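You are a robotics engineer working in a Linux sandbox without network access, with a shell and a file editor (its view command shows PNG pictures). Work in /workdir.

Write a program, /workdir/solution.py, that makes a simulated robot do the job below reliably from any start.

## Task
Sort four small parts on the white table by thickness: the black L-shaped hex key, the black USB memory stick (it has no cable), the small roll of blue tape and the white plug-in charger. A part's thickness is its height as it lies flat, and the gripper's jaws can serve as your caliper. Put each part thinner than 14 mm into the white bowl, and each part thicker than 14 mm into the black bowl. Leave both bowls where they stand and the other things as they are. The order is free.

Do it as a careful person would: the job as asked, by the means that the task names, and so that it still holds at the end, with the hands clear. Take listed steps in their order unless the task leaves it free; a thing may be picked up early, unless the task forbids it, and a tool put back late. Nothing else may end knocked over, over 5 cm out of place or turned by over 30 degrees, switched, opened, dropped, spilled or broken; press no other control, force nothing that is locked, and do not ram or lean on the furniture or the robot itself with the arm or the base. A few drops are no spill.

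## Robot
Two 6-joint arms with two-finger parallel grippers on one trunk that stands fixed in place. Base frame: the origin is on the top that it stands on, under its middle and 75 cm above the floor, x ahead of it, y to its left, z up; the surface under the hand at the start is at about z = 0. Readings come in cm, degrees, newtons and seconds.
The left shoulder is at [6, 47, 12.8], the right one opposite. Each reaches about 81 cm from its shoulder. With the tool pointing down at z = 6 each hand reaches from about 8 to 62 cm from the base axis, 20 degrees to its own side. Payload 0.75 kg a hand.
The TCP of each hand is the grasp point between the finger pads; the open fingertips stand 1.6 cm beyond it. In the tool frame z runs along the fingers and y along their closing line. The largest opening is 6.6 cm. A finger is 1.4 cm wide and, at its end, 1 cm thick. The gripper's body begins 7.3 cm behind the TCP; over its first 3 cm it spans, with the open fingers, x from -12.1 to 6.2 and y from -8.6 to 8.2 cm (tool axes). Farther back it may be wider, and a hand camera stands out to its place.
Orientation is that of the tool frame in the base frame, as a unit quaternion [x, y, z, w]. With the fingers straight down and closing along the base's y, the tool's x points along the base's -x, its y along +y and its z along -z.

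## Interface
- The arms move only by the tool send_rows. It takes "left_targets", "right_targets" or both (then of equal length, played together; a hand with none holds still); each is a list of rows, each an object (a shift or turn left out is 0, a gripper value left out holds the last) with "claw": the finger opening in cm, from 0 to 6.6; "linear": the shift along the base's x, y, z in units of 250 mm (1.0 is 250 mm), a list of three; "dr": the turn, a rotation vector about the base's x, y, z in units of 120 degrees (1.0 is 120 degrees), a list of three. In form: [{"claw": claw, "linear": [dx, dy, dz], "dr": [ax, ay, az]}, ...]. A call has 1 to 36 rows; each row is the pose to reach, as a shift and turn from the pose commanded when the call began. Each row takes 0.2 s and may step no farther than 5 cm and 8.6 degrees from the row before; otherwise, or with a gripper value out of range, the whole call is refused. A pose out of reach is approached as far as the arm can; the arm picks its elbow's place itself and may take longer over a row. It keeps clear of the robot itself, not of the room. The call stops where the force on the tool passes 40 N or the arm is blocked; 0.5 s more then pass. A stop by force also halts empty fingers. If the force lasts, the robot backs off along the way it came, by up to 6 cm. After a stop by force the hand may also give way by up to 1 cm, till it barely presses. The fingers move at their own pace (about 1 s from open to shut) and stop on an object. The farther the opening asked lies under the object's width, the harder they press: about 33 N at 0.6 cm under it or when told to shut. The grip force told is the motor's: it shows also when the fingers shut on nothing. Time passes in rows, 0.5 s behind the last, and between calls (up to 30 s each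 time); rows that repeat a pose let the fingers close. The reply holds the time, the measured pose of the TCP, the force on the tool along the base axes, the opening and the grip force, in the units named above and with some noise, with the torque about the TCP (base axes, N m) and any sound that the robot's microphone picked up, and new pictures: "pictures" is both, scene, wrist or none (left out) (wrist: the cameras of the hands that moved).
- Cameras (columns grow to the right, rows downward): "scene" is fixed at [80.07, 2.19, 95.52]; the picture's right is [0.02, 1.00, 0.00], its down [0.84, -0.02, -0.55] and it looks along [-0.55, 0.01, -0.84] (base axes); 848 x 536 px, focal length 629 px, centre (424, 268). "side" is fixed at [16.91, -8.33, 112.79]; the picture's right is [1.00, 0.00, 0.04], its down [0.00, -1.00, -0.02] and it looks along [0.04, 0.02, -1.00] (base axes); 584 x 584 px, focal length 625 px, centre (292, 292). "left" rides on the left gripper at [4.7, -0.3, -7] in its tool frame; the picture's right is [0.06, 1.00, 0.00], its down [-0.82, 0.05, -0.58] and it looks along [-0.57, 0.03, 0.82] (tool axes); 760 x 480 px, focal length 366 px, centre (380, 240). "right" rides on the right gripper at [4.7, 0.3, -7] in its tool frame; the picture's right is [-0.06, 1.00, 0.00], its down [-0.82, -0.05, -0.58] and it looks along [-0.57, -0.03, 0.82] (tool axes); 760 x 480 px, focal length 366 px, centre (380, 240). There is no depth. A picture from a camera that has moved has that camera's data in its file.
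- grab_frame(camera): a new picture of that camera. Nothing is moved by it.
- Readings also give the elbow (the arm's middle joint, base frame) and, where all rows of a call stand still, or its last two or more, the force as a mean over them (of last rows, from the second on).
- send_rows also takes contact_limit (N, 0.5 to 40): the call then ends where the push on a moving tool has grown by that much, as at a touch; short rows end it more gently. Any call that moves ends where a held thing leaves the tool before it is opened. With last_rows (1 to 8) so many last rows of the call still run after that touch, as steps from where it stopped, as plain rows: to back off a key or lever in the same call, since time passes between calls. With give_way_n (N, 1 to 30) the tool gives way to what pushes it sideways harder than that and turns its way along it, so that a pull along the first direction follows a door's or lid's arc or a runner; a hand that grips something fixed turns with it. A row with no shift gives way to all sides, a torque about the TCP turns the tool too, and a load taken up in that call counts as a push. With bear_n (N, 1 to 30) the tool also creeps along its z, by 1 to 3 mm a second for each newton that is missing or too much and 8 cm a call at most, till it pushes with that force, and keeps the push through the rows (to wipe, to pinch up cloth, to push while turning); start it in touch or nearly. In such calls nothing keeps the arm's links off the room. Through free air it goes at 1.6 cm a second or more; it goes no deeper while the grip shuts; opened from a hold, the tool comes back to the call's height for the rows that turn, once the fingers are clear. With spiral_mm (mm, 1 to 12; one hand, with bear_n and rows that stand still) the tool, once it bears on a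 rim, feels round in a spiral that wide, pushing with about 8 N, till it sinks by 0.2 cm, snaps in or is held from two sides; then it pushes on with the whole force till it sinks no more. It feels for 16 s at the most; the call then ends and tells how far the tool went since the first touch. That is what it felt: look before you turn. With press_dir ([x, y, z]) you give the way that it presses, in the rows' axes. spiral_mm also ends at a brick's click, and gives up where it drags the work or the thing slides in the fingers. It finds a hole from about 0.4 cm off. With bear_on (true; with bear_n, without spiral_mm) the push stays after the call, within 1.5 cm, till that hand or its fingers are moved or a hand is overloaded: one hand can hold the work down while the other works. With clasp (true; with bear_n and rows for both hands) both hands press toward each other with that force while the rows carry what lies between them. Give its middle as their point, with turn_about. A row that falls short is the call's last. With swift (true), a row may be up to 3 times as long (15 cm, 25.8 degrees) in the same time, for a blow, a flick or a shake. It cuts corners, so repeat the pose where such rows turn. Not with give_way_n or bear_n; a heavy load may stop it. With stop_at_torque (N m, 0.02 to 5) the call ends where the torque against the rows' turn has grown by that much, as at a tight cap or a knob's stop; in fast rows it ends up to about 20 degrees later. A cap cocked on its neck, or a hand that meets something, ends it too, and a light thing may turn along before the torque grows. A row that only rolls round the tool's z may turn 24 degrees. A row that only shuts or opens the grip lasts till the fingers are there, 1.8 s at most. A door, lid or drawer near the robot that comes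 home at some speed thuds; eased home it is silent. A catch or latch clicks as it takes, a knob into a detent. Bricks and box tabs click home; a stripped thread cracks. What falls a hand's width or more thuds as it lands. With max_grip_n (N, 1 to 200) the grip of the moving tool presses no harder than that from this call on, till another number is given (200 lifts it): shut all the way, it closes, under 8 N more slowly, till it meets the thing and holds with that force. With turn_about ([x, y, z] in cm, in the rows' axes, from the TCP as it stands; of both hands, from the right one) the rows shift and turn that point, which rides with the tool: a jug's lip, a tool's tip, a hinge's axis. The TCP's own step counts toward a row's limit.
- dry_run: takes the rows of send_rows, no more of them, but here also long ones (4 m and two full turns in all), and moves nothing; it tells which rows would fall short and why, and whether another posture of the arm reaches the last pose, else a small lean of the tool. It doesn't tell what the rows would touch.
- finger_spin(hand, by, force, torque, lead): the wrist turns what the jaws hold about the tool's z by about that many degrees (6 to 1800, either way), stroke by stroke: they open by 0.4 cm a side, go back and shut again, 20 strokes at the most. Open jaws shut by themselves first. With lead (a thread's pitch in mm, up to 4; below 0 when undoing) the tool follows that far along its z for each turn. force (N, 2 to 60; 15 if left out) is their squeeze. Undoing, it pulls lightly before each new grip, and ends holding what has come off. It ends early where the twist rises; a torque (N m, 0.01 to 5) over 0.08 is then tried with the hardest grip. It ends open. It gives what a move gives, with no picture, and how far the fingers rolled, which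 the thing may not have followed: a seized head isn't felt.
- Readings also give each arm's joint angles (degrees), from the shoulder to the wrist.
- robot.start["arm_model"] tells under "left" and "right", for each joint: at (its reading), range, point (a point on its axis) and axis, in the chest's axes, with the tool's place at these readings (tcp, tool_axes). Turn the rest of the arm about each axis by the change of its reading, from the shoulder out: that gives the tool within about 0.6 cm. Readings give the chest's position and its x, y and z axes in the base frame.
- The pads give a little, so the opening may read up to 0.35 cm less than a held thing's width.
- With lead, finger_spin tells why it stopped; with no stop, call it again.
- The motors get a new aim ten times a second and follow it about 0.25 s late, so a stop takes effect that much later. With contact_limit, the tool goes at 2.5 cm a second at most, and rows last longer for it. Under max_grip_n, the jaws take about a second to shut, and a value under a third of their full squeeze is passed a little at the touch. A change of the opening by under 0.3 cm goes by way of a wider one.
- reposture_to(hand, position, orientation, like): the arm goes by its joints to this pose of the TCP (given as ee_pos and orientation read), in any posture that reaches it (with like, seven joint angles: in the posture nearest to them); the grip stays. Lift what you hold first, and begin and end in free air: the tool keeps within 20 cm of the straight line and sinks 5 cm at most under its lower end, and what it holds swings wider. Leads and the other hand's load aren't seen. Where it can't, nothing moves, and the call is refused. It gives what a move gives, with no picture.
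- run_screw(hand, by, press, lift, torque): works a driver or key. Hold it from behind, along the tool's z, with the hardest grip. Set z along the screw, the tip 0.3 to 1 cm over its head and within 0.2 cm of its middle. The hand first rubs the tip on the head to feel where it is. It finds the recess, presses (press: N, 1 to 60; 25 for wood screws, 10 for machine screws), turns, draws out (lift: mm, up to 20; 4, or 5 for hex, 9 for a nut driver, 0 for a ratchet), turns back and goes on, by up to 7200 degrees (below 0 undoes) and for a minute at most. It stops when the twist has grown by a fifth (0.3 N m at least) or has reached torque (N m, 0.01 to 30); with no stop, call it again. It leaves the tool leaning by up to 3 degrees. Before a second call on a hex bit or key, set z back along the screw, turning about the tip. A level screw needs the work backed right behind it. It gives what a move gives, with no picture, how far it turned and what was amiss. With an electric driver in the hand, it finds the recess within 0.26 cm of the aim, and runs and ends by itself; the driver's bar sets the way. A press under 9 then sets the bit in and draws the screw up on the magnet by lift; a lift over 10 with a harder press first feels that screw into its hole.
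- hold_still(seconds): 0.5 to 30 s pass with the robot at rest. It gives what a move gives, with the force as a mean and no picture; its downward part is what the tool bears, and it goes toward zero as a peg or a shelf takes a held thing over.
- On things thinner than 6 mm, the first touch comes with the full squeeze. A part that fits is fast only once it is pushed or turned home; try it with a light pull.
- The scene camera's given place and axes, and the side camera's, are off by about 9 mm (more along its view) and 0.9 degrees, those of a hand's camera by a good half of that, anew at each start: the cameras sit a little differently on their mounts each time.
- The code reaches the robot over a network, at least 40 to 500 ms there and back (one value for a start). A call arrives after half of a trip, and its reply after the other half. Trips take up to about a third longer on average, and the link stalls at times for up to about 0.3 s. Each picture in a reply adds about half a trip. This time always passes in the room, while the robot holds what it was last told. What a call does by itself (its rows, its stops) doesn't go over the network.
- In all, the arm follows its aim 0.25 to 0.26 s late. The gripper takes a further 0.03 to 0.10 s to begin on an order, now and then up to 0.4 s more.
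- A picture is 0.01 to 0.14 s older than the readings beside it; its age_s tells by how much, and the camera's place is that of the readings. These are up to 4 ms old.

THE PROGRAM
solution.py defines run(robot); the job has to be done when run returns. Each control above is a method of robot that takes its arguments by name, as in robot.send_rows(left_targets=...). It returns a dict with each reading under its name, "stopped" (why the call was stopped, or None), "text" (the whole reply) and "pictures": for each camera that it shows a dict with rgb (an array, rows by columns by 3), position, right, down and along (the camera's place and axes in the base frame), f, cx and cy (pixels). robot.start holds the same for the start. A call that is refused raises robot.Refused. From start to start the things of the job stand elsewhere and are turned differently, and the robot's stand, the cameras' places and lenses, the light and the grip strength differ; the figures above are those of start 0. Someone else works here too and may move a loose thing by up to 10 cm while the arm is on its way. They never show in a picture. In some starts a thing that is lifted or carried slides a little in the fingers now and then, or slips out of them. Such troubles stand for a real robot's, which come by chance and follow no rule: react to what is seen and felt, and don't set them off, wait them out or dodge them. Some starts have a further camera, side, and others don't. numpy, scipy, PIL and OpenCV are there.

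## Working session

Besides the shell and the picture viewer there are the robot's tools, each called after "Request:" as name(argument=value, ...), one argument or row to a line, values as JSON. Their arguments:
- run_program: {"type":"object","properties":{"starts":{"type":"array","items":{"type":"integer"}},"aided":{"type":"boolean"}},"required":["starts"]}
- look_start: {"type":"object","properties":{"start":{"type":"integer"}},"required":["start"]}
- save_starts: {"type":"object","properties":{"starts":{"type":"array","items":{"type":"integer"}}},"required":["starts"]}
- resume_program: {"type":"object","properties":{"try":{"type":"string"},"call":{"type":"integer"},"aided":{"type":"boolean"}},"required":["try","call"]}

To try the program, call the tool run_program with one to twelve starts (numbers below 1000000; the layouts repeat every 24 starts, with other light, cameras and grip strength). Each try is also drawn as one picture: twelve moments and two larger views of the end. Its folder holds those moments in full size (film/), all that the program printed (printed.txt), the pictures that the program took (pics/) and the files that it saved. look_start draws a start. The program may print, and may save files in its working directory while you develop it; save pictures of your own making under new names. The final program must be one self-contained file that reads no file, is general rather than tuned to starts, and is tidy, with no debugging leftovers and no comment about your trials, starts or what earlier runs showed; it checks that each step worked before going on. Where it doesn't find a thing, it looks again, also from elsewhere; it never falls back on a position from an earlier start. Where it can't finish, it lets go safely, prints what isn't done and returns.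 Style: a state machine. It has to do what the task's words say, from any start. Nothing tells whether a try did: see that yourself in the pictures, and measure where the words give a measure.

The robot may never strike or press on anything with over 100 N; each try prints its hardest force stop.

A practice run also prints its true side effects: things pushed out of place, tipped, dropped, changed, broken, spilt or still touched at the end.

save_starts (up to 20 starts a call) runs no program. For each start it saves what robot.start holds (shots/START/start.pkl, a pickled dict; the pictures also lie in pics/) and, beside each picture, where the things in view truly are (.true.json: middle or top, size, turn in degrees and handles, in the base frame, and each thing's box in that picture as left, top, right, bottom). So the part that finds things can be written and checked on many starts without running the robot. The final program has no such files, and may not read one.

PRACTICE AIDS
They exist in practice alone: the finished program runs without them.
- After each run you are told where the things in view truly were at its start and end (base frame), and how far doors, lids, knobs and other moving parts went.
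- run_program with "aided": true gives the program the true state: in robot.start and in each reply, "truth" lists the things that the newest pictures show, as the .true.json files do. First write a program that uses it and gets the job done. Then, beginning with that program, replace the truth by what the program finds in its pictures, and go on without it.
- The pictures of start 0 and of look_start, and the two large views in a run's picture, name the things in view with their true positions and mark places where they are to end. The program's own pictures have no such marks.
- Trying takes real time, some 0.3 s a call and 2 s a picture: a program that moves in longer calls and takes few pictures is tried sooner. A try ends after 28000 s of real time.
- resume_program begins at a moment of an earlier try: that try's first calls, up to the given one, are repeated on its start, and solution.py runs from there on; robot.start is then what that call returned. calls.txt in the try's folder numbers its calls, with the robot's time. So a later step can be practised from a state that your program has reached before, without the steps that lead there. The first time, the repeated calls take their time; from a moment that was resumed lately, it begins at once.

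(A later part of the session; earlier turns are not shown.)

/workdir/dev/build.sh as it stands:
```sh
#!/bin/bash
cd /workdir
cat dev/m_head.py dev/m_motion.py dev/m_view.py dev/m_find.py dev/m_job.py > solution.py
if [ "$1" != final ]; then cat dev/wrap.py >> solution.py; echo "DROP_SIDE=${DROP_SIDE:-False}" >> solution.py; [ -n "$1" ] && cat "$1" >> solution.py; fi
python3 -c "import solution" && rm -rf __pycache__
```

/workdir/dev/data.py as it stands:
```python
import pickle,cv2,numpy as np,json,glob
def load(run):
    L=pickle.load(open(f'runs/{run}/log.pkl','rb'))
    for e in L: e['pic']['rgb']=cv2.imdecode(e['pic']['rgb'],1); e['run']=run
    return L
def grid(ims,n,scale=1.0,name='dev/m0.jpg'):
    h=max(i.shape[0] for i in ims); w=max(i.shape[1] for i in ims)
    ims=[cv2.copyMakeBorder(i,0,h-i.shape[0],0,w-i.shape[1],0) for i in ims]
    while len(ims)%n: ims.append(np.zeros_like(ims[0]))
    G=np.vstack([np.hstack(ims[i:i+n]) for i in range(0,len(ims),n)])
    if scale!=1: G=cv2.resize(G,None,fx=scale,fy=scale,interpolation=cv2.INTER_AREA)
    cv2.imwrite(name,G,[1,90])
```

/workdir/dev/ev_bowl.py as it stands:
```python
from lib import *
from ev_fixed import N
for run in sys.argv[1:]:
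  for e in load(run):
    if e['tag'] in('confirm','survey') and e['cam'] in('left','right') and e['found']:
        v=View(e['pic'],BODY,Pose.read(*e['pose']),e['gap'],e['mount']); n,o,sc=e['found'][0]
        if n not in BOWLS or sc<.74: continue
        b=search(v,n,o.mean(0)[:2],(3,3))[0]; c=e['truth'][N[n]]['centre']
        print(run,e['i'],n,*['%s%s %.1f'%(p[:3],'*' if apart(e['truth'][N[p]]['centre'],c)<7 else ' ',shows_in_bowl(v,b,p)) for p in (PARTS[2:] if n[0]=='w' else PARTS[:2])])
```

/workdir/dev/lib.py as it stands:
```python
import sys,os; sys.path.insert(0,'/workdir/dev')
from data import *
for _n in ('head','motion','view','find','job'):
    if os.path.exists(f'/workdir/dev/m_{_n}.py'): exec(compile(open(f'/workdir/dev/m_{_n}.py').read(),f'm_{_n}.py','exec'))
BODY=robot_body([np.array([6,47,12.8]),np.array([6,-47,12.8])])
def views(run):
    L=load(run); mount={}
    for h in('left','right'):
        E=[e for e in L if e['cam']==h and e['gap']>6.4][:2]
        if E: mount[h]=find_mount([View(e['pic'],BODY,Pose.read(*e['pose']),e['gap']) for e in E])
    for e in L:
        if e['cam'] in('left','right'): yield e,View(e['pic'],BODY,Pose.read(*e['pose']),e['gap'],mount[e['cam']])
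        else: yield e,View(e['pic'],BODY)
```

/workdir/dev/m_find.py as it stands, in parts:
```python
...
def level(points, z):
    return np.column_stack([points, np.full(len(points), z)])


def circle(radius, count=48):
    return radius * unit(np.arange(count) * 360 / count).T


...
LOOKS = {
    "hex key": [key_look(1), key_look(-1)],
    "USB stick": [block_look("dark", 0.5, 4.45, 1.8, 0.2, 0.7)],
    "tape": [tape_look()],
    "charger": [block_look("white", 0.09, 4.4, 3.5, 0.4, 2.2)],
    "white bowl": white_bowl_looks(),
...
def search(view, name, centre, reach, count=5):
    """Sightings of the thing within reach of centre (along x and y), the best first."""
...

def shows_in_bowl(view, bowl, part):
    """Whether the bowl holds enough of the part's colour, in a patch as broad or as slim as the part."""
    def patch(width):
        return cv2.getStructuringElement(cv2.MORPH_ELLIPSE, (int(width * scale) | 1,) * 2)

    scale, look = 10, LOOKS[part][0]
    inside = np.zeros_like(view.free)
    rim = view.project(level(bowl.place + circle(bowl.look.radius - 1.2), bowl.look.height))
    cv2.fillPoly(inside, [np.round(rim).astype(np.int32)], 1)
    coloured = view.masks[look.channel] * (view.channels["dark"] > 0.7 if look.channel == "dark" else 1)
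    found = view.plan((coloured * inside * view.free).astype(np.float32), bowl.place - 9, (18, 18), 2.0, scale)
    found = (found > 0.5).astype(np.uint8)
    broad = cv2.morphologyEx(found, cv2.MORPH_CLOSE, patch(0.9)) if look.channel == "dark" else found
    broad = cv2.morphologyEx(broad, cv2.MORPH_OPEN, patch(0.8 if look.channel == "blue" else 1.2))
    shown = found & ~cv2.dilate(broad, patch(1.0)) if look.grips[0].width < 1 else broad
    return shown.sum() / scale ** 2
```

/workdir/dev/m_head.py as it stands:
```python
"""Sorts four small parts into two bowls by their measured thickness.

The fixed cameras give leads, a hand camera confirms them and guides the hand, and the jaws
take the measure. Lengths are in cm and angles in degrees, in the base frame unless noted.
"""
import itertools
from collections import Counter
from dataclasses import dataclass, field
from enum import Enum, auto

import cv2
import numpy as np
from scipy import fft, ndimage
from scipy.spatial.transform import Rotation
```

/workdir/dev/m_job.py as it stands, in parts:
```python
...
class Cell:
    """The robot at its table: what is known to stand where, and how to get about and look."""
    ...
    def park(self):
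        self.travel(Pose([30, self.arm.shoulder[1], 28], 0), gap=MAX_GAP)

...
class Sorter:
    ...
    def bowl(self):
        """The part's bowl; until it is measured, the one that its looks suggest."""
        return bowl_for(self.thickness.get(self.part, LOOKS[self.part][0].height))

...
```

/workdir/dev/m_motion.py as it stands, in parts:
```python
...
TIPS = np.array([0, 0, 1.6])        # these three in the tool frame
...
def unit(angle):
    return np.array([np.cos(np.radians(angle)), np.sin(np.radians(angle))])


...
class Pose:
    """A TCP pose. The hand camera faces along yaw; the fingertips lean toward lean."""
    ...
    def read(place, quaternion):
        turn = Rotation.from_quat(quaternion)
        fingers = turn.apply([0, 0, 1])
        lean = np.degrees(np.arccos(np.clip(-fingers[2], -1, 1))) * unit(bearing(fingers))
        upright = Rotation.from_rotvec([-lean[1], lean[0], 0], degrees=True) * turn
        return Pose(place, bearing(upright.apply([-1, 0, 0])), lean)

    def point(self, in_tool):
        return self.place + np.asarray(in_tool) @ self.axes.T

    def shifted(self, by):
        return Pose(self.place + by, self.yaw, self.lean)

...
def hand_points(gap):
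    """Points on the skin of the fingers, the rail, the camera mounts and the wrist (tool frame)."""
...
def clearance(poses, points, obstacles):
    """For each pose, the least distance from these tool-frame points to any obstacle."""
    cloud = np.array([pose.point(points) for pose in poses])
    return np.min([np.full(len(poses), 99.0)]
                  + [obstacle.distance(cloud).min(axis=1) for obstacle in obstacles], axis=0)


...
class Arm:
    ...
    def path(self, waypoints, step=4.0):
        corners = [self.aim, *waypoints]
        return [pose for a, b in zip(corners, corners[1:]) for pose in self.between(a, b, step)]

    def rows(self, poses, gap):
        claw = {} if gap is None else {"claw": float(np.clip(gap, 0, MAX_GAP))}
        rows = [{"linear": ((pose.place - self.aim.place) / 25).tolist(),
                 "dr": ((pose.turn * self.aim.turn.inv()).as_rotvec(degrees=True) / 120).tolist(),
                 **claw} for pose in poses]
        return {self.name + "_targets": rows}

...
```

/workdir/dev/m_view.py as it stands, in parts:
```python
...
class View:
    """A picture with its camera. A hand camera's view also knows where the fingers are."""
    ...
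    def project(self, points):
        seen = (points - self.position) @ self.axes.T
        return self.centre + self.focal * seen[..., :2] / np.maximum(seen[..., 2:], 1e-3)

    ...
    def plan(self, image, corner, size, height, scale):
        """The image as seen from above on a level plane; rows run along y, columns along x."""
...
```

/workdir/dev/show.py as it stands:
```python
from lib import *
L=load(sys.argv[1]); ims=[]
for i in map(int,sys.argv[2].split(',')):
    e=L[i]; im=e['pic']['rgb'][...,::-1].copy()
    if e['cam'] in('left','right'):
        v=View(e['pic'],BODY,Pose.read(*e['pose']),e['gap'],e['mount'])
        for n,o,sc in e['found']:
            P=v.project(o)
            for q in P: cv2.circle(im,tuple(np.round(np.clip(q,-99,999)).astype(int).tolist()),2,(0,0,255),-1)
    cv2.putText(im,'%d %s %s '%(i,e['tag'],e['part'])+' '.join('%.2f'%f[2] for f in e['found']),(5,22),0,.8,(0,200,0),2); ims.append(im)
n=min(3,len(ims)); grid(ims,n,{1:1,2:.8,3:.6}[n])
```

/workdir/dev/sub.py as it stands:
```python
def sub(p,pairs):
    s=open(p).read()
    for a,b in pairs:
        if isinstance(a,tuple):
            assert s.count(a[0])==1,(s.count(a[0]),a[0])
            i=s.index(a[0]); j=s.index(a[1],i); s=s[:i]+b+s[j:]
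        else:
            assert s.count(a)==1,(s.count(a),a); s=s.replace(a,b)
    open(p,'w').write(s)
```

```bash
cd /workdir; grep -n "" runs/009_start4/trace.txt | sed -n '260,330p' | cut -c1-260; cat shots/4/pics/000_side.true.json | head -60
```

```text
260:CONFIRM hex key #216 t263
261:      #218 t267 r [27.64, -28.87, 15.73] g6.54 F[-9.0, -6.0, -4.0] 
262:    p34 wrist white bowl: [1.00 s0.79 e[-0.3, -0.2]] [0.94 s0.80 e[-0.0, -0.2]]
263:    p34 inbowl hex key 1.5
264:CHOOSE hex key #219 t267
265:FIND hex key #219 t267
266:      #221 t270 r [12.69, -37.1, 16.27] g6.54 F[7.0, 6.0, 4.0] 
267:    p35 wrist hex key: [0.96 s0.81 e[-0.0, 2.7]] [0.89 s0.48 e[-0.6, -1.7]]
268:APPROACH hex key #222 t270
269:    dry: right hand would fall short: row 11, 12 (row 11: the arm would meet the robot's body; short by 1.0 cm and 0.0 degrees; no clear posture reaches the last pose fr
270:    dry: right hand would fall short: row 23, 24 (row 23: the arm would meet the robot's body; short by 1.6 cm and 0.0 degrees; no clear posture reaches the last pose fr
271:    dry: right hand would fall short: row 23, 24 (row 23: the arm would meet the robot's body; short by 1.6 cm and 0.0 degrees; no clear posture reaches the last pose fr
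272:    dry: right hand would fall short: row 11, 12 (row 11: the arm would meet the robot's body; short by 1.7 cm and 0.0 degrees; no clear posture reaches the last pose fr
273:    dry: right hand would fall short: row 11, 12 (row 11: the arm would meet the robot's body; short by 1.7 cm and 0.0 degrees; no clear posture reaches the last pose fr
274:    dry: right hand would fall short: row 20, 21 (row 20: the arm would meet the robot's body; short by 0.9 cm and 0.0 degrees; no clear posture reaches the last pose fr
275:    dry: right hand would fall short: row 11, 12 (row 11: the arm would meet the robot's body; short by 1.0 cm and 0.0 degrees; no clear posture reaches the last pose fr
276:    dry: right hand would fall short: row 11, 12 (row 11: the arm would meet the robot's body; short by 1.2 cm and 0.0 degrees; no clear posture reaches the last pose fr
277:    dry: right hand would fall short: row 21, 22 (row 21: the arm would meet the robot's body; short by 1.6 cm and 0.0 degrees; no clear posture reaches the last pose fr
278:    dry: right hand would fall short: row 22, 23 (row 22: the arm would meet the robot's body; short by 1.0 cm and 0.0 degrees; no clear posture reaches the last pose fr
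279:    dry: right hand would fall short: row 22, 23 (row 22: the arm would meet the robot's body; short by 1.0 cm and 0.0 degrees; no clear posture reaches the last pose fr
280:    dry: right hand would fall short: row 11, 12 (row 11: the arm would meet the robot's body; short by 1.2 cm and 0.0 degrees; no clear posture reaches the last pose fr
281:    dry: right hand would fall short: row 24, 25 (row 24: the arm would meet the robot's body; short by 0.9 cm and 0.0 degrees; no clear posture reaches the last pose fr
282:    dry: right hand would fall short: row 20, 21 (row 20: the arm would meet the robot's body; short by 0.9 cm and 0.0 degrees; no clear posture reaches the last pose fr
283:    dry: right hand would fall short: row 12, 13 (row 12: the arm would meet the robot's body; short by 1.6 cm and 0.0 degrees; no clear posture reaches the last pose fr
284:    dry: right hand would fall short: row 21, 22 (row 21: the arm would meet the robot's body; short by 1.6 cm and 0.0 degrees; no clear posture reaches the last pose fr
285:    dry: right hand would fall short: row 24, 25 (row 24: the arm would meet the robot's body; short by 0.9 cm and 0.0 degrees; no clear posture reaches the last pose fr
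286:    dry: right hand would fall short: row 10, 11 (row 10: the arm would meet the robot's body; short by 1.6 cm and 0.0 degrees; no clear posture reaches the last pose fr
287:    dry: right hand would fall short: row 12, 13 (row 12: the arm would meet the robot's body; short by 2.2 cm and 0.0 degrees; no clear posture reaches the last pose fr
288:    dry: right hand would fall short: row 25, 26 (row 25: the arm would meet the robot's body; short by 1.5 cm and 0.0 degrees; no clear posture reaches the last pose fr
289:    dry: right hand would fall short: row 13, 14 (row 13: the arm would meet the robot's body; short by 1.6 cm and 0.0 degrees; no clear posture reaches the last pose fr
290:    dry: right hand would fall short: row 12, 13 (row 12: the arm would meet the robot's body; short by 1.6 cm and 0.0 degrees; no clear posture reaches the last pose fr
291:    dry: right hand would fall short: row 13, 14 (row 13: the arm would meet the robot's body; short by 1.6 cm and 0.0 degrees; no clear posture reaches the last pose fr
292:    dry: right hand would fall short: row 12, 13 (row 12: the arm would meet the robot's body; short by 2.2 cm and 0.0 degrees; no clear posture reaches the last pose fr
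293:    dry: right hand would fall short: row 19, 20 (row 19: the arm would meet the robot's body; short by 1.6 cm and 0.0 degrees; no clear posture reaches the last pose fr
294:  SETBACK no grasp of the hex key is in reach
295:RECOVER hex key #247 t270
296:CHOOSE hex key #247 t270
297:FIND hex key #247 t270
298:      #249 t280 r [15.55, -40.32, 16.08] g6.54 F[5.0, 4.0, 4.0] 
299:    p36 wrist hex key: [0.98 s0.81 e[-0.1, 2.8]] [0.91 s0.42 e[-0.0, 2.8]]
300:APPROACH hex key #250 t280
301:    dry: right hand would fall short: row 22, 23 (row 22: the arm would meet the robot's body; short by 0.9 cm and 0.0 degrees; no clear posture reaches the last pose fr
302:    dry: right hand would fall short: row 11, 12 (row 11: the arm would meet the robot's body; short by 1.8 cm and 0.0 degrees; no clear posture reaches the last pose fr
303:    dry: right hand would fall short: row 11, 12 (row 11: the arm would meet the robot's body; short by 1.8 cm and 0.0 degrees; no clear posture reaches the last pose fr
304:    dry: right hand would fall short: row 10, 11 (row 10: the arm would meet the robot's body; short by 1.1 cm and 0.0 degrees; no clear posture reaches the last pose fr
305:    dry: right hand would fall short: row 22, 23 (row 22: the arm would meet the robot's body; short by 0.9 cm and 0.0 degrees; no clear posture reaches the last pose fr
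306:    dry: right hand would fall short: row 11, 12 (row 11: the arm would meet the robot's body; short by 1.2 cm and 0.0 degrees; no clear posture reaches the last pose fr
307:    dry: right hand would fall short: row 10, 11 (row 10: the arm would meet the robot's body; short by 1.7 cm and 0.0 degrees; no clear posture reaches the last pose fr
308:    dry: right hand would fall short: row 23, 24 (row 23: the arm would meet the robot's body; short by 1.5 cm and 0.0 degrees; no clear posture reaches the last pose fr
309:    dry: right hand would fall short: row 23, 24 (row 23: the arm would meet the robot's body; short by 1.5 cm and 0.0 degrees; no clear posture reaches the last pose fr
310:    dry: right hand would fall short: row 10, 11 (row 10: the arm would meet the robot's body; short by 1.2 cm and 0.0 degrees; no clear posture reaches the last pose fr
311:    dry: right hand would fall short: row 10, 11 (row 10: the arm would meet the robot's body; short by 1.2 cm and 0.0 degrees; no clear posture reaches the last pose fr
312:    dry: right hand would fall short: row 11, 12 (row 11: the arm would meet the robot's body; short by 1.2 cm and 0.0 degrees; no clear posture reaches the last pose fr
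313:    dry: right hand would fall short: row 26, 27, 28, 29, 30, 31, 32, 33, 34, 35 (row 26: joint 6 at its end (1 is at the shoulder); short by 0.1 cm and 116.0 degrees; n
314:    dry: right hand would fall short: row 10, 11 (row 10: the arm would meet the robot's body; short by 1.1 cm and 0.0 degrees; no clear posture reaches the last pose fr
315:    dry: right hand would fall short: row 10, 11 (row 10: the arm would meet the robot's body; short by 1.7 cm and 0.0 degrees; no clear posture reaches the last pose fr
316:    dry: right hand would fall short: row 12, 13 (row 12: the arm would meet the robot's body; short by 1.6 cm and 0.0 degrees; no clear posture reaches the last pose fr
317:    dry: right hand would fall short: row 26, 27, 28, 29, 30, 31, 32, 33, 34, 35 (row 26: joint 6 at its end (1 is at the shoulder); short by 0.1 cm and 116.0 degrees; n
318:    dry: right hand would fall short: row 23, 24 (row 23: the arm would meet the robot's body; short by 2.2 cm and 0.0 degrees; no clear posture reaches the last pose fr
319:    dry: right hand would fall short: row 21, 22 (row 21: the arm would meet the robot's body; short by 1.4 cm and 0.0 degrees; no clear posture reaches the last pose fr
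320:    dry: right hand would fall short: row 23, 24 (row 23: the arm would meet the robot's body; short by 2.2 cm and 0.0 degrees; no clear posture reaches the last pose fr
321:    dry: right hand would fall short: row 14, 15, 16, 17, 18 (row 14: joint 6 at its end (1 is at the shoulder); short by 0.2 cm and 99.0 degrees; no clear posture reach
322:    dry: right hand would fall short: row 12, 13 (row 12: the arm would meet the robot's body; short by 1.6 cm and 0.0 degrees; no clear posture reaches the last pose fr
323:    dry: right hand would fall short: row 24, 25 (row 24: the arm would meet the robot's body; short by 1.5 cm and 0.0 degrees; no clear posture reaches the last pose fr
324:    dry: right hand would fall short: row 24, 25 (row 24: the arm would meet the robot's body; short by 1.5 cm and 0.0 degrees; no clear posture reaches the last pose fr
325:    dry: right hand would fall short: row 8, 9 (row 8: the arm would meet the robot's body; short by 1.6 cm and 0.0 degrees; no clear posture reaches the last pose from 
326:  SETBACK no grasp of the hex key is in reach
327:RECOVER hex key #275 t280
328:CHOOSE hex key #275 t280
329:FIND hex key #275 t280
330:      #277 t287 r [15.5, -40.29, 16.01] g6.54 F[2.0, 0.0, -1.0] 
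{"time_s": 0.0, "things": [{"name": "usb stick", "centre": [13.3, -18.6, 0.5], "size": [5.8, 1.8, 0.9], "yaw": 100.0, "tilt": 0, "foot_top_z": [0.0, 0.9], "box": [233, 242, 263, 269]}, {"name": "cereal bowl", "centre": [31.2, -25.8, 3.4], "size": [15.0, 14.8, 6.8], "yaw": 87.0, "tilt": 0, "foot_top_z": [0.0, 6.8], "box": [77, 220, 173, 307]}, {"name": "usb charger", "centre": [14.0, 0.4, 1.2], "size": [6.0, 3.6, 2.4], "yaw": 137.0, "tilt": 0, "foot_top_z": [0.0, 2.4], "box": [292, 328, 331, 356]}, {"name": "takeout bowl", "centre": [43.6, -2.1, 3.5], "size": [17.1, 17.1, 7.0], "yaw": 99.0, "tilt": 0, "foot_top_z": [0.0, 7.0], "box": [70, 369, 193, 488]}, {"name": "insulating tape", "centre": [18.6, -8.9, 1.0], "size": [6.2, 6.2, 1.9], "yaw": 69.0, "tilt": 0, "foot_top_z": [0.0, 1.9], "box": [234, 294, 273, 334]}, {"name": "hex key", "centre": [11.8, -35.1, 0.3], "size": [9.5, 3.6, 0.5], "yaw": 14.0, "tilt": 0, "foot_top_z": [0.0, 0.5], "handles": [[11.2, -36.8, 0.3]], "box": [179, 173, 206, 208]}, {"name": "potato", "centre": [29.9, 50.9, 2.6], "size": [9.5, 6.4, 5.2], "yaw": 70.0, "tilt": 0, "foot_top_z": [0.0, 5.2]}, {"name": "marker pen", "centre": [27.2, -43.0, 0.9], "size": [13.5, 2.0, 1.8], "yaw": 0.0, "tilt": 0, "foot_top_z": [0.0, 1.8], "box": [66, 173, 140, 218]}, {"name": "raisin bagel", "centre": [41.0, 39.3, 1.9], "corners": [[39.3, 44.2, 1.5], [36.1, 36.9, 1.6], [43.1, 34.5, 2.1], [45.8, 41.3, 2.1]], "top_z": 4.2}, {"name": "onion", "centre": [48.2, -25.0, 3.9], "size": [7.4, 7.4, 7.8], "yaw": 10.0, "tilt": 0, "foot_top_z": [0.0, 7.8], "box": [12, 308, 61, 356]}, {"name": "wide usb plug", "centre": [24.6, 63.8, 0.3], "size": [3.6, 1.5, 0.7], "yaw": -140.0, "tilt": 0, "foot_top_z": [0.0, 0.7]}, {"name": "chilli", "centre": [40.9, 27.8, 0.9], "size": [11.0, 3.7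, 1.8], "yaw": 0.0, "tilt": 1, "foot_top_z": [-0.1, 1.9], "box": [275, 579, 305, 584]}, {"name": "dinner plate", "centre": [55.2, -45.0, 1.3], "size": [27.0, 26.6, 2.5], "yaw": 0.0, "tilt": 0, "foot_top_z": [0.0, 2.5], "box": [0, 206, 27, 308]}, {"name": "banana", "centre": [44.5, 19.2, 1.6], "corners": [[50.6, 24.8, 1.8], [34.6, 20.2, 1.6], [38.7, 17.2, 1.4], [50.7, 21.0, 1.3]], "top_z": 3.5, "box": [181, 526, 284, 584]}, {"name": "paper cup", "centre": [62.2, -23.0, 5.6], "size": [9.0, 8.8, 11.2], "yaw": 0.0, "tilt": 0, "foot_top_z": [0.0, 11.2]}]}
```

```bash
cd /workdir; OMP_NUM_THREADS=1 python3 dev/show.py 009_start4 26,32,33,35
```

```text
(no output)
```

View /workdir/dev/m0.jpg

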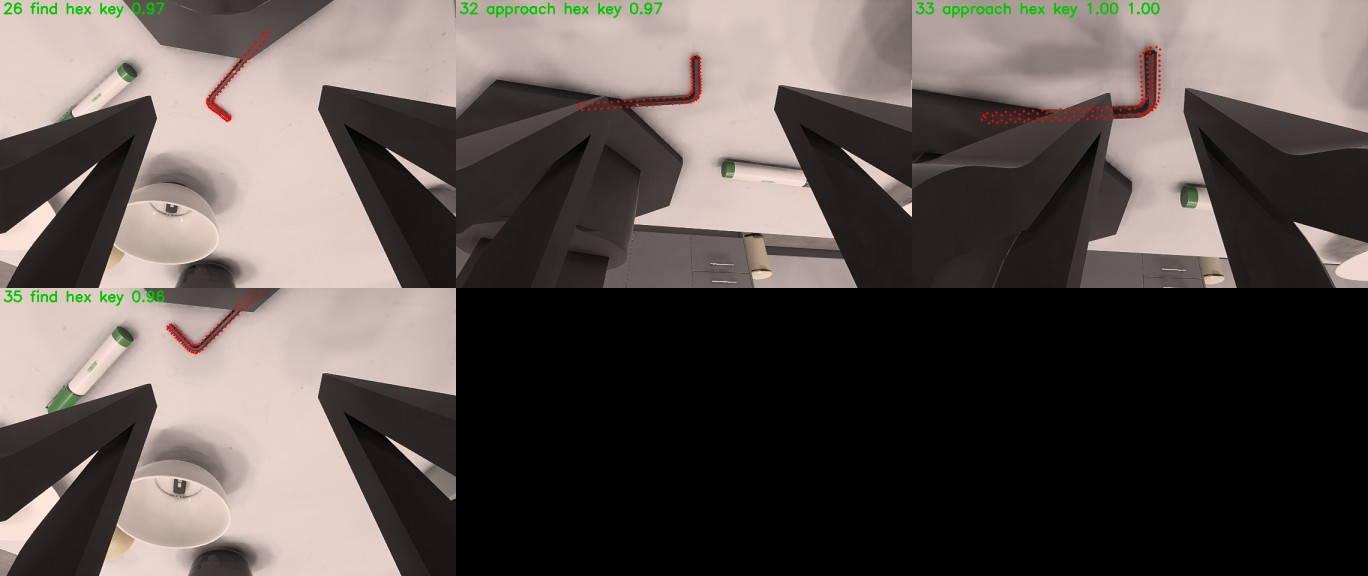

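```bash
cd /workdir; cat > dev/x_dry.py <<'E'

import re
def run(robot):
    c=Cell(robot); c.arm=a=c.arms[1]; c.park()
    out=[]
    for heading in (20,50,80,105):
        for roll in (0,45,-45,90,-90,135,-135):
            for lean in (0,15,30):
              for gap in (2.2,):
                def P(r,z=-0.3):
                    yaw=heading+roll
                    p=Pose(np.zeros(3),yaw,-lean*unit(heading))
                    return p.shifted(np.r_[a.shoulder[:2]+r*unit(heading),z]-p.point(TIPS))
                rs=np.arange(19,8.9,-0.5)
                pre=a.path([P(22,12),P(22)],step=12.0)
                pre=pre[::-1][::len(pre)//14+1][::-1]
                poses=pre+[P(r) for r in rs]
                try: t=robot.dry_run(**a.rows(poses,gap))['text']
                except robot.Refused as e: t='REF '+str(e)
                out.append((heading,roll,lean,gap,len(pre),t))
    _pk.dump(out,open('dry.pkl','wb'))
    print(out[0],out[5])
E
dev/build.sh dev/x_dry.py
```

```text
(no output)
```

Request:
run_program(
  starts=[4],
  aided=true,
)

```text
start 4: the program ran to its end; ended at 9 s after 85 calls; force stops 0; side effects: none; picture: runs/010_start4/film.png
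truly, at the start (base frame, cm): usb stick middle [13.3, -18.6, 0.5], turned 100.0 degrees; cereal bowl middle [31.2, -25.8, 3.4], turned 87.0 degrees; usb charger middle [14.0, 0.4, 1.2], turned 137.0 degrees; takeout bowl middle [43.6, -2.1, 3.5], turned 99.0 degrees; insulating tape middle [18.6, -8.9, 1.0], turned 69.0 degrees; hex key middle [11.8, -35.1, 0.3], turned 14.0 degrees; potato middle [29.9, 50.9, 2.6], turned 70.0 degrees; marker pen middle [27.2, -43.0, 0.9], turned 0.0 degrees; raisin bagel middle [41.0, 39.3, 1.9]; onion middle [48.2, -25.0, 3.9], turned 10.0 degrees; wide usb plug middle [24.6, 63.8, 0.3], turned -140.0 degrees; chilli middle [40.9, 27.8, 0.9], turned 0.0 degrees; dinner plate middle [55.2, -45.0, 1.3], turned 0.0 degrees; banana middle [44.5, 19.2, 1.6]; paper cup middle [62.2, -23.0, 5.6], turned 0.0 degrees
truly, at the end (base frame, cm): usb stick middle [13.3, -18.6, 0.5], turned 100.0 degrees; cereal bowl middle [31.2, -25.8, 3.4], turned 87.0 degrees; usb charger middle [14.0, 0.4, 1.2], turned 137.0 degrees; takeout bowl middle [43.6, -2.1, 3.5], turned 99.0 degrees; insulating tape middle [18.6, -8.9, 1.0], turned 69.0 degrees; hex key middle [11.8, -35.1, 0.3], turned 14.0 degrees; marker pen middle [27.2, -43.0, 0.9], turned 0.0 degrees; potato middle [29.9, 50.9, 2.6], turned 70.0 degrees; raisin bagel middle [41.0, 39.3, 1.9]; wide usb plug middle [24.6, 63.8, 0.3], turned -140.0 degrees; dinner plate middle [55.2, -45.0, 1.3], turned 0.0 degrees; chilli middle [40.9, 27.8, 0.9], turned 0.0 degrees; onion middle [48.2, -25.0, 3.9], turned 10.0 degrees; banana middle [44.5, 19.2, 1.6]
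(20, 0, 0, 2.2, 7, "right hand would fall short: row 19, 20, 21, 22, 23, 24, 25, 26, 27, 28 (row 19: the arm would meet the robot's body; short by 0.5 cm and 0.0 degrees; no clear posture reaches the last pose from here)") (20, 45, 30, 2.2, 8, "right hand would fall short: row 20, 21, 22, 23, 24, 25, 26, 27, 28, 29 (row 20: the arm would meet the robot's body; short by 0.5 cm and 0.0 degrees; no clear posture reaches the last pose from here)")
```

```bash
cd /workdir; cat > dev/an_dry.py <<'E'
from lib import *
import re,pickle
D=pickle.load(open(sys.argv[1],'rb'))
rs=np.arange(19,8.9,-0.5); S=np.array([6,-47.])
last=None
for h,roll,lean,gap,n,t in D:
    m=re.search(r'row (\d+): ([^;]*)',t)
    if m:
        k=int(m.group(1))-1-n; r=rs[k]+.5 if k>=0 else 99; why=m.group(2)[-8:]
    else: r=0; why=t[:20]
    p=Pose(np.zeros(3),h+roll,-lean*unit(h)); p=p.shifted(np.r_[S+r*unit(h),-.3]-p.point(TIPS))
    cl=clearance([p],hand_points(gap),BODY)[0]
    if last!=(h,roll): print(); print(h,roll,end=': ')
    last=(h,roll); print('L%d r%.1f cl%.1f %s'%(lean,r,cl,'' if why=="t's body" else why),end=' | ')
E
python3 dev/an_dry.py runs/010_start4/dry.pkl
```

```text
20 0: L0 r14.0 cl0.9  | L15 r12.5 cl1.9  | L30 r10.5 cl0.1  | 
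20 45: L0 r17.5 cl3.1  | L15 r16.0 cl4.5  | L30 r14.0 cl2.9  | 
20 -45: L0 r17.0 cl2.6  | L15 r15.0 cl3.6  | L30 r13.0 cl1.9  | 
20 90: L0 r18.0 cl2.4  | L15 r16.5 cl3.9  | L30 r15.0 cl3.8  | 
20 -90: L0 r18.5 cl2.9  | L15 r16.0 cl3.5  | L30 r15.0 cl3.8  | 
20 135: L0 r17.0 cl2.2  | L15 r15.0 cl3.6  | L30 r13.0 cl1.9  | 
20 -135: L0 r17.5 cl2.5  | L15 r16.0 cl4.5  | L30 r14.5 cl3.4  | 
50 0: L0 r14.0 cl0.9  | L15 r12.5 cl1.9  | L30 r11.0 cl0.6  | 
50 45: L0 r17.0 cl2.6  | L15 r15.0 cl3.6  | L30 r13.0 cl1.9  | 
50 -45: L0 r17.5 cl3.1  | L15 r16.0 cl4.5  | L30 r14.0 cl2.9  | 
50 90: L0 r17.5 cl1.9  | L15 r16.0 cl3.5  | L30 r15.0 cl3.8  | 
50 -90: L0 r18.5 cl2.9  | L15 r16.0 cl3.5  | L30 r15.0 cl3.8  | 
50 135: L0 r99.0 cl44.7 houlder) | L15 r99.0 cl46.1 houlder) | L30 r99.0 cl47.6 houlder) | 
50 -135: L0 r16.5 cl1.9  | L15 r15.0 cl3.6  | L30 r13.0 cl1.9  | 
80 0: L0 r16.0 cl2.9  | L15 r11.5 cl1.0  | L30 r10.0 cl-0.4  | 
80 45: L0 r17.0 cl2.6  | L15 r15.0 cl3.6  | L30 r13.0 cl1.9  | 
80 -45: L0 r16.5 cl2.2  | L15 r14.5 cl3.1  | L30 r13.0 cl1.9  | 
80 90: L0 r17.5 cl1.9  | L15 r15.0 cl2.7  | L30 r14.0 cl2.8  | 
80 -90: L0 r18.5 cl2.9  | L15 r15.5 cl3.1  | L30 r14.0 cl2.8  | 
80 135: L0 r99.0 cl0.4 houlder) | L15 r99.0 cl1.3 houlder) | L30 r99.0 cl2.9 houlder) | 
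80 -135: L0 r17.0 cl2.2  | L15 r15.0 cl3.6  | L30 r13.5 cl2.4  | 
105 0: L0 r16.5 cl3.4  | L15 r12.0 cl1.5  | L30 r10.0 cl-0.4  | 
105 45: L0 r17.5 cl3.1  | L15 r15.5 cl4.0  | L30 r13.5 cl2.4  | 
105 -45: L0 r17.0 cl2.6  | L15 r15.0 cl3.6  | L30 r13.0 cl1.9  | 
105 90: L0 r99.0 cl11.9 houlder) | L15 r99.0 cl12.7 houlder) | L30 r99.0 cl13.3 houlder) | 
105 -90: L0 r19.0 cl3.4  | L15 r16.0 cl3.5  | L30 r14.5 cl3.3  | 
105 135: L0 r99.0 cl9.7 houlder) | L15 r99.0 cl10.5 houlder) | L30 r99.0 cl11.6 houlder) | 
105 -135: L0 r17.5 cl2.5  | L15 r15.5 cl4.0  | L30 r14.0 cl2.9  | 
```

```bash
cd /workdir; sed -i 's/c.park()/c.park(); a.set_gap(2.2)/; s/for heading in (20,50,80,105)/for heading in (20,50,80)/; s/; print(out.*//; s/    print(out\[0\],out\[5\])//' dev/x_dry.py; dev/build.sh dev/x_dry.py
```

```text
(no output)
```

Request:
run_program(
  starts=[4],
  aided=true,
)

```text
start 4: the program ran to its end; ended at 9 s after 65 calls; force stops 0; side effects: none; picture: runs/011_start4/film.png
truly, at the start (base frame, cm): usb stick middle [13.3, -18.6, 0.5], turned 100.0 degrees; cereal bowl middle [31.2, -25.8, 3.4], turned 87.0 degrees; usb charger middle [14.0, 0.4, 1.2], turned 137.0 degrees; takeout bowl middle [43.6, -2.1, 3.5], turned 99.0 degrees; insulating tape middle [18.6, -8.9, 1.0], turned 69.0 degrees; hex key middle [11.8, -35.1, 0.3], turned 14.0 degrees; potato middle [29.9, 50.9, 2.6], turned 70.0 degrees; marker pen middle [27.2, -43.0, 0.9], turned 0.0 degrees; raisin bagel middle [41.0, 39.3, 1.9]; onion middle [48.2, -25.0, 3.9], turned 10.0 degrees; wide usb plug middle [24.6, 63.8, 0.3], turned -140.0 degrees; chilli middle [40.9, 27.8, 0.9], turned 0.0 degrees; dinner plate middle [55.2, -45.0, 1.3], turned 0.0 degrees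; banana middle [44.5, 19.2, 1.6]; paper cup middle [62.2, -23.0, 5.6], turned 0.0 degrees
truly, at the end (base frame, cm): usb stick middle [13.3, -18.6, 0.5], turned 100.0 degrees; cereal bowl middle [31.2, -25.8, 3.4], turned 87.0 degrees; usb charger middle [14.0, 0.4, 1.2], turned 137.0 degrees; takeout bowl middle [43.6, -2.1, 3.5], turned 99.0 degrees; insulating tape middle [18.6, -8.9, 1.0], turned 69.0 degrees; hex key middle [11.8, -35.1, 0.3], turned 14.0 degrees; marker pen middle [27.2, -43.0, 0.9], turned 0.0 degrees; potato middle [29.9, 50.9, 2.6], turned 70.0 degrees; raisin bagel middle [41.0, 39.3, 1.9]; wide usb plug middle [24.6, 63.8, 0.3], turned -140.0 degrees; dinner plate middle [55.2, -45.0, 1.3], turned 0.0 degrees; chilli middle [40.9, 27.8, 0.9], turned 0.0 degrees; onion middle [48.2, -25.0, 3.9], turned 10.0 degrees; banana middle [44.5, 19.2, 1.6]
```

```bash
cd /workdir; python3 dev/an_dry.py runs/011_start4/dry.pkl
```

```text
20 0: L0 r14.5 cl1.4  | L15 r12.5 cl1.9  | L30 r11.0 cl0.6  | 
20 45: L0 r16.0 cl1.7  | L15 r14.5 cl3.1  | L30 r13.0 cl1.9  | 
20 -45: L0 r16.5 cl2.2  | L15 r14.5 cl3.1  | L30 r12.5 cl1.4  | 
20 90: L0 r18.0 cl2.4  | L15 r14.0 cl2.0  | L30 r13.0 cl1.8  | 
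20 -90: L0 r18.5 cl2.9  | L15 r14.0 cl2.0  | L30 r13.0 cl1.8  | 
20 135: L0 r16.0 cl1.6  | L15 r14.0 cl2.6  | L30 r12.5 cl1.4  | 
20 -135: L0 r16.0 cl1.6  | L15 r14.5 cl3.1  | L30 r13.0 cl1.9  | 
50 0: L0 r14.5 cl1.4  | L15 r12.5 cl1.9  | L30 r11.0 cl0.6  | 
50 45: L0 r16.0 cl1.7  | L15 r14.0 cl2.6  | L30 r12.5 cl1.4  | 
50 -45: L0 r17.5 cl3.1  | L15 r14.5 cl3.1  | L30 r13.0 cl1.9  | 
50 90: L0 r17.5 cl1.9  | L15 r14.0 cl2.0  | L30 r13.0 cl1.8  | 
50 -90: L0 r18.5 cl2.9  | L15 r14.0 cl2.0  | L30 r13.0 cl1.8  | 
50 135: L0 r99.0 cl44.7 houlder) | L15 r99.0 cl46.1 houlder) | L30 r99.0 cl47.6 houlder) | 
50 -135: L0 r16.0 cl1.6  | L15 r14.0 cl2.6  | L30 r12.5 cl1.4  | 
80 0: L0 r16.0 cl2.9  | L15 r11.5 cl1.0  | L30 r10.0 cl-0.4  | 
80 45: L0 r16.5 cl2.2  | L15 r13.0 cl1.7  | L30 r12.0 cl0.9  | 
80 -45: L0 r16.5 cl2.2  | L15 r13.0 cl1.7  | L30 r11.5 cl0.4  | 
80 90: L0 r17.5 cl1.9  | L15 r13.0 cl1.6  | L30 r12.0 cl0.8  | 
80 -90: L0 r18.5 cl2.9  | L15 r13.0 cl1.6  | L30 r12.0 cl0.8  | 
80 135: L0 r99.0 cl0.4 houlder) | L15 r99.0 cl1.3 houlder) | L30 r99.0 cl2.9 houlder) | 
80 -135: L0 r17.0 cl2.2  | L15 r13.5 cl2.1  | L30 r12.0 cl0.9  | 
```

```bash
cd /workdir; OMP_NUM_THREADS=1 python3 dev/ev_bowl.py 009_start5 009_start4 009_start0 009_start21 | grep white; cat > dev/inb.py <<'E'
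from lib import *
ims=[]
for run in sys.argv[2:]:
  for e in load(run):
    if e['tag']=='confirm' and e['cam'] in('left','right') and e['found'] and e['found'][0][0].startswith(sys.argv[1]):
        v=View(e['pic'],BODY,Pose.read(*e['pose']),e['gap'],e['mount']); n,o,sc=e['found'][0]
        c=v.project(o.mean(0)[None])[0].astype(int); im=cv2.copyMakeBorder(e['pic']['rgb'][...,::-1],150,150,150,150,0)
        im=im[c[1]+150-110:c[1]+150+190,c[0]:c[0]+300].copy(); cv2.putText(im,run[4:]+' %d '%e['i']+e['part'][:3],(3,15),0,.5,(0,200,0),1); ims.append(im)
grid(ims,5,1)
E
OMP_NUM_THREADS=1 python3 dev/inb.py white 009_start5 009_start4 009_start0 009_start21
```

```text
009_start5 4 white bowl USB  0.0 hex  0.0
009_start5 25 white bowl USB* 0.0 hex  2.8
009_start5 34 white bowl USB* 3.4 hex* 5.6
009_start4 4 white bowl USB  0.0 hex  0.0
009_start4 25 white bowl USB* 2.0 hex  1.6
009_start4 34 white bowl USB* 2.1 hex  1.5
009_start0 4 white bowl USB  0.0 hex  0.0
009_start0 26 white bowl USB* 2.3 hex  1.4
009_start0 31 white bowl USB* 6.3 hex* 6.5
009_start21 4 white bowl USB  0.0 hex  0.0
009_start21 25 white bowl USB* 0.0 hex  3.5
009_start21 31 white bowl USB* 2.9 hex* 4.7
```

View /workdir/dev/m0.jpg

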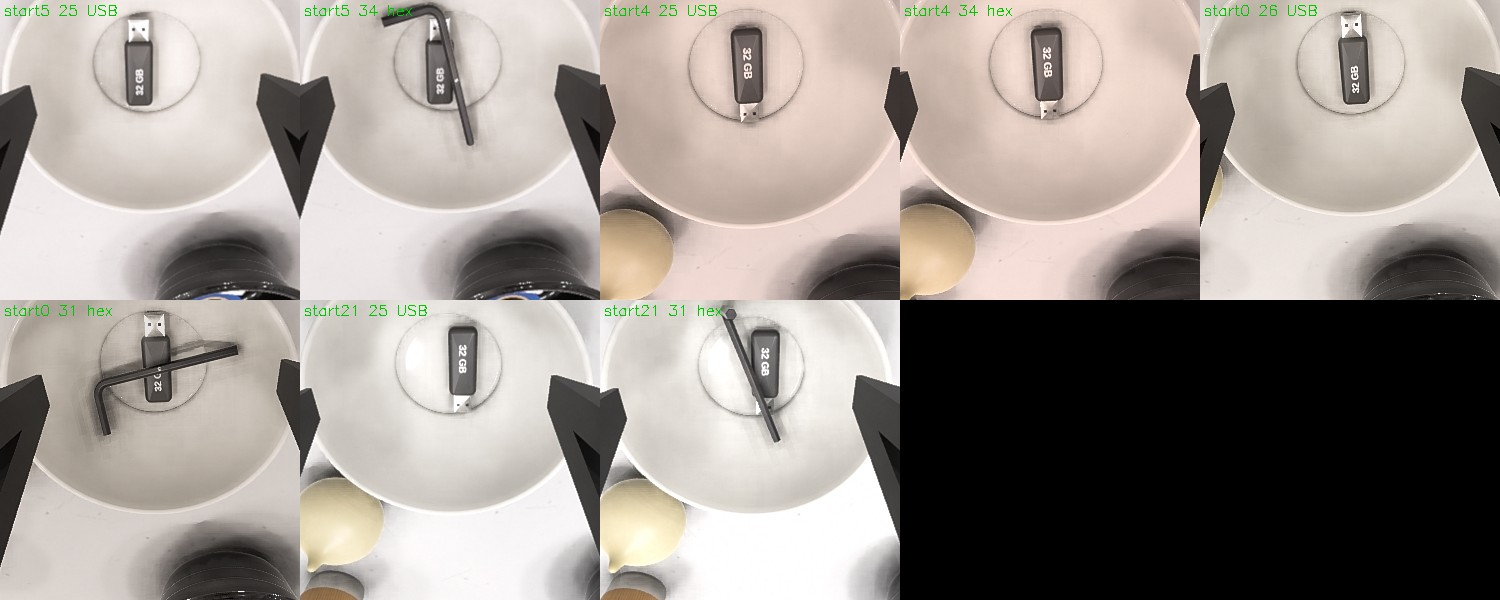

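```bash
cd /workdir; cat > /tmp/e.py <<'E'
import sys; sys.path.insert(0,'dev')
from sub import sub
sub('dev/m_find.py',[(('def shows_in_bowl','    return shown.sum()'),'''def area_in_bowl(view, bowl, part):
    """How much of the part's colour the bowl holds (cm2), in patches as broad or as slim as the part."""
    def patch(width):
        return cv2.getStructuringElement(cv2.MORPH_ELLIPSE, (int(width * scale) | 1,) * 2)

    scale, look = 10, LOOKS[part][0]
    inside = np.zeros_like(view.free)
    rim = view.project(level(bowl.place + circle(bowl.look.radius - 1.2), bowl.look.height))
    cv2.fillPoly(inside, [np.round(rim).astype(np.int32)], 1)
    inside *= view.free
    coloured = view.masks[look.channel]
    if look.channel == "dark" and inside.any():
        coloured = view.channels["dark"] > np.median(view.channels["dark"][inside > 0]) + 0.36
    found = (view.plan(coloured * inside, bowl.place - 9, (18, 18), 2.0, scale) > 0.5).astype(np.uint8)
    broad = ndimage.binary_fill_holes(found).astype(np.uint8) if look.channel == "dark" else found
    broad = cv2.morphologyEx(broad, cv2.MORPH_OPEN, patch(0.8 if look.channel == "blue" else 1.2))
    shown = found & ~cv2.dilate(broad, patch(0.8)) if look.grips[0].width < 1 else broad
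''')])
E
python3 /tmp/e.py; sed -i 's/shows_in_bowl/area_in_bowl/g' dev/m_job.py dev/wrap.py dev/ev_bowl.py; OMP_NUM_THREADS=1 python3 dev/ev_bowl.py 009_start5 009_start4 009_start0 009_start21 008_start5 007_start0 007_start5;  OMP_NUM_THREADS=1 python3 dev/inb.py black 009_start5 009_start4 009_start0 009_start21
```

```text
009_start5 4 white bowl USB  0.0 hex  0.0
009_start5 5 black bowl cha  0.0 tap  0.0
009_start5 11 black bowl cha* 14.6 tap  0.0
009_start5 19 black bowl cha* 14.3 tap* 33.0
009_start5 25 white bowl USB* 7.2 hex  0.3
009_start5 34 white bowl USB* 8.1 hex* 5.4
009_start4 4 white bowl USB  0.0 hex  0.0
009_start4 5 black bowl cha  0.0 tap  0.0
009_start4 11 black bowl cha* 15.4 tap  0.0
009_start4 19 black bowl cha* 3.4 tap* 30.7
009_start4 25 white bowl USB* 7.6 hex  0.3
009_start4 34 white bowl USB* 7.6 hex  0.4
009_start0 4 white bowl USB  0.0 hex  0.1
009_start0 5 black bowl cha  0.0 tap  0.0
009_start0 11 black bowl cha* 15.6 tap  0.0
009_start0 20 black bowl cha* 13.3 tap* 37.4
009_start0 26 white bowl USB* 7.3 hex  0.4
009_start0 31 white bowl USB* 13.6 hex* 4.0
009_start21 4 white bowl USB  0.0 hex  0.0
009_start21 5 black bowl cha  0.0 tap  0.0
009_start21 13 black bowl cha* 14.8 tap  0.0
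009_start21 19 black bowl cha* 12.2 tap* 38.9
009_start21 25 white bowl USB* 7.4 hex  0.2
009_start21 31 white bowl USB* 9.2 hex* 3.5
008_start5 4 white bowl USB  0.0 hex  0.0
008_start5 5 black bowl cha  0.0 tap  0.0
008_start5 15 black bowl cha* 14.9 tap  0.0
008_start5 33 white bowl USB* 7.2 hex  0.3
008_start5 45 white bowl USB* 7.9 hex* 5.2Traceback (most recent call last):
  File "/workdir/dev/ev_bowl.py", line 4, in <module>
    for e in load(run):
             ~~~~^^^^^
  File "/workdir/dev/data.py", line 3, in load
    L=pickle.load(open(f'runs/{run}/log.pkl','rb'))
                  ~~~~^^^^^^^^^^^^^^^^^^^^^^^^^^^^
FileNotFoundError: [Errno 2] No such file or directory: 'runs/007_start0/log.pkl'
```

View /workdir/dev/m0.jpg

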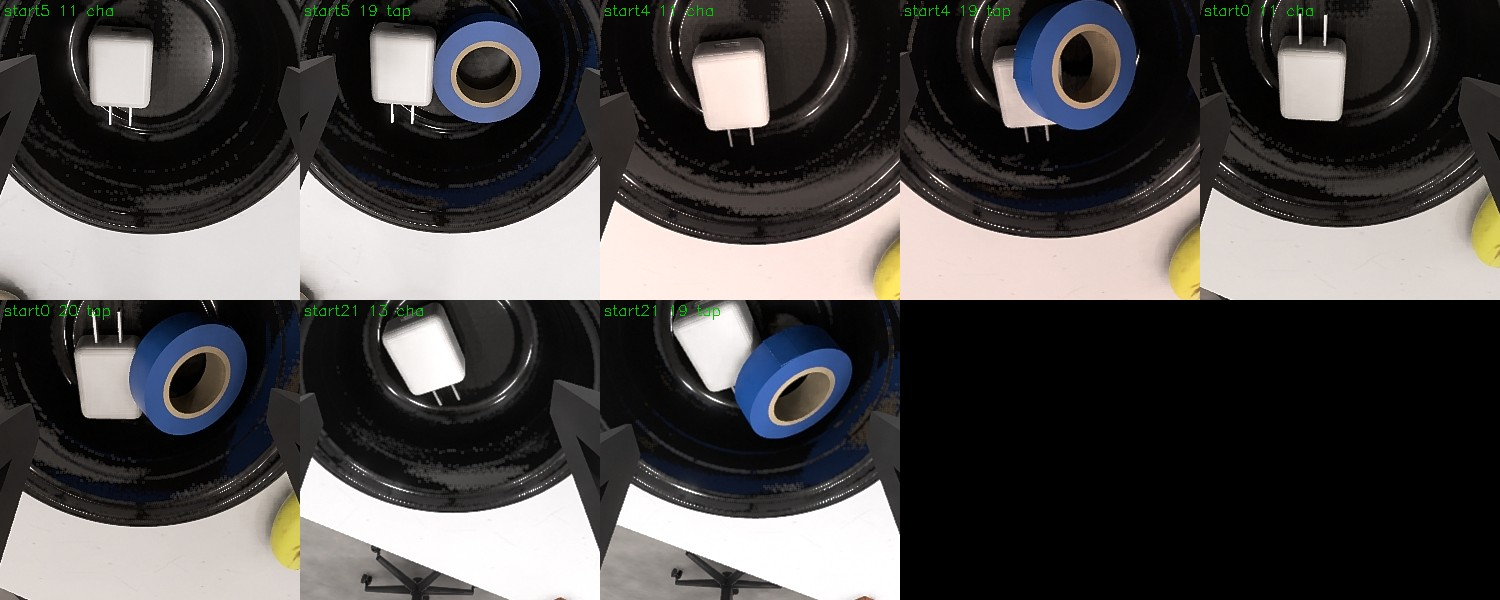

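```bash
cd /workdir; sed -n 205,215p runs/009_start4/calls.txt | cut -c1-200; cat > dev/x_lift.py <<'E'

def run(robot):
    ims=[]
    for i in range(9):
        r=robot.send_rows(right_targets=[{"linear":[0,0,1.3/25]}]*2,pictures='wrist')
        k=[t for t in r['truth'] if t['name']=='hex key']
        print(np.round(r['right_ee_pos'],2),r['right_finger_gap'],r['right_force'],r['stopped'],[(t['centre'],t['yaw'],t['tilt']) for t in k])
E
dev/build.sh dev/x_lift.py
```

```text
205 250.9 s send_rows
206 251.9 s send_rows
207 252.9 s send_rows
208 253.8 s send_rows
209 255.2 s send_rows
210 256.8 s send_rows
211 256.9 s dry_run
212 258.5 s send_rows
213 259.3 s send_rows
214 260.3 s send_rows
215 261.7 s send_rows
```

Request:
resume_program(
  try="009_start4",
  call=209,
  aided=true,
)

```text
start 4: the program ran to its end; ended at 264 s after 9 calls; force stops 1, the hardest at 46 N; side effects: none; picture: runs/012_start4/film.png
truly, at the start (base frame, cm): usb stick middle [13.3, -18.6, 0.5], turned 100.0 degrees; cereal bowl middle [31.2, -25.8, 3.4], turned 87.0 degrees; usb charger middle [14.0, 0.4, 1.2], turned 137.0 degrees; takeout bowl middle [43.6, -2.1, 3.5], turned 99.0 degrees; insulating tape middle [18.6, -8.9, 1.0], turned 69.0 degrees; hex key middle [11.8, -35.1, 0.3], turned 14.0 degrees; potato middle [29.9, 50.9, 2.6], turned 70.0 degrees; marker pen middle [27.2, -43.0, 0.9], turned 0.0 degrees; raisin bagel middle [41.0, 39.3, 1.9]; onion middle [48.2, -25.0, 3.9], turned 10.0 degrees; wide usb plug middle [24.6, 63.8, 0.3], turned -140.0 degrees; chilli middle [40.9, 27.8, 0.9], turned 0.0 degrees; dinner plate middle [55.2, -45.0, 1.3], turned 0.0 degrees; banana middle [44.5, 19.2, 1.6]; paper cup middle [62.2,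 -23.0, 5.6], turned 0.0 degrees
truly, at the end (base frame, cm): usb stick middle [31.5, -25.4, 1.3], turned 39.0 degrees; cereal bowl middle [31.2, -25.8, 3.4], turned 87.0 degrees; usb charger middle [45.8, -1.4, 1.6], turned 57.0 degrees; takeout bowl middle [43.6, -2.2, 3.5], turned 99.0 degrees; insulating tape middle [42.5, -1.4, 3.0], turned 47.0 degrees; hex key middle [10.8, -35.7, 0.3], turned 17.0 degrees; marker pen middle [27.2, -43.0, 0.9], turned 0.0 degrees; potato middle [29.9, 50.9, 2.6], turned 70.0 degrees; raisin bagel middle [41.0, 39.3, 1.9]; wide usb plug middle [24.6, 63.8, 0.3], turned -140.0 degrees; chilli middle [40.9, 27.8, 0.9], turned 0.0 degrees; onion middle [48.2, -25.0, 3.9], turned 10.0 degrees; banana middle [44.5, 19.2, 1.6]; cross screwdriver middle [31.0, 81.0, 1.5], turned 8.0 degrees; dinner plate middle [55.2, -45.0, 1.3], turned 0.0 degrees; long usb cable middle [53.8, 72.0, 0.2]
[ 14.83 -34.34   2.71] 2.08 [0.8, -1.2, -10.3] None [([10.8, -35.7, 0.3], 17.0, 0)]
[ 14.83 -34.27   3.99] 2.08 [1.7, -1.1, -10.1] None [([10.8, -35.7, 0.3], 17.0, 0)]
[ 14.77 -34.36   5.2 ] 2.08 [0.8, -0.3, -10.0] None [([10.8, -35.7, 0.3], 17.0, 0)]
[ 14.78 -34.31   6.42] 2.08 [1.0, 0.7, -9.9] None [([10.8, -35.7, 0.3], 17.0, 0)]
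[ 14.8  -34.31   7.75] 2.08 [0.9, 0.0, -9.3] None [([10.8, -35.7, 0.3], 17.0, 0)]
[ 14.86 -34.17   9.11] 2.08 [1.3, 0.2, -9.7] None [([10.8, -35.7, 0.3], 17.0, 0)]
[ 14.86 -34.11  10.43] 2.08 [1.4, 0.0, -9.2] None [([10.8, -35.7, 0.3], 17.0, 0)]
[ 14.87 -34.09  11.69] 2.08 [0.5, 0.9, -9.3] None [([10.8, -35.7, 0.3], 17.0, 0)]
[ 14.83 -33.96  12.97] 2.08 [1.3, 0.0, -8.5] None [([10.8, -35.7, 0.3], 17.0, 0)]
```

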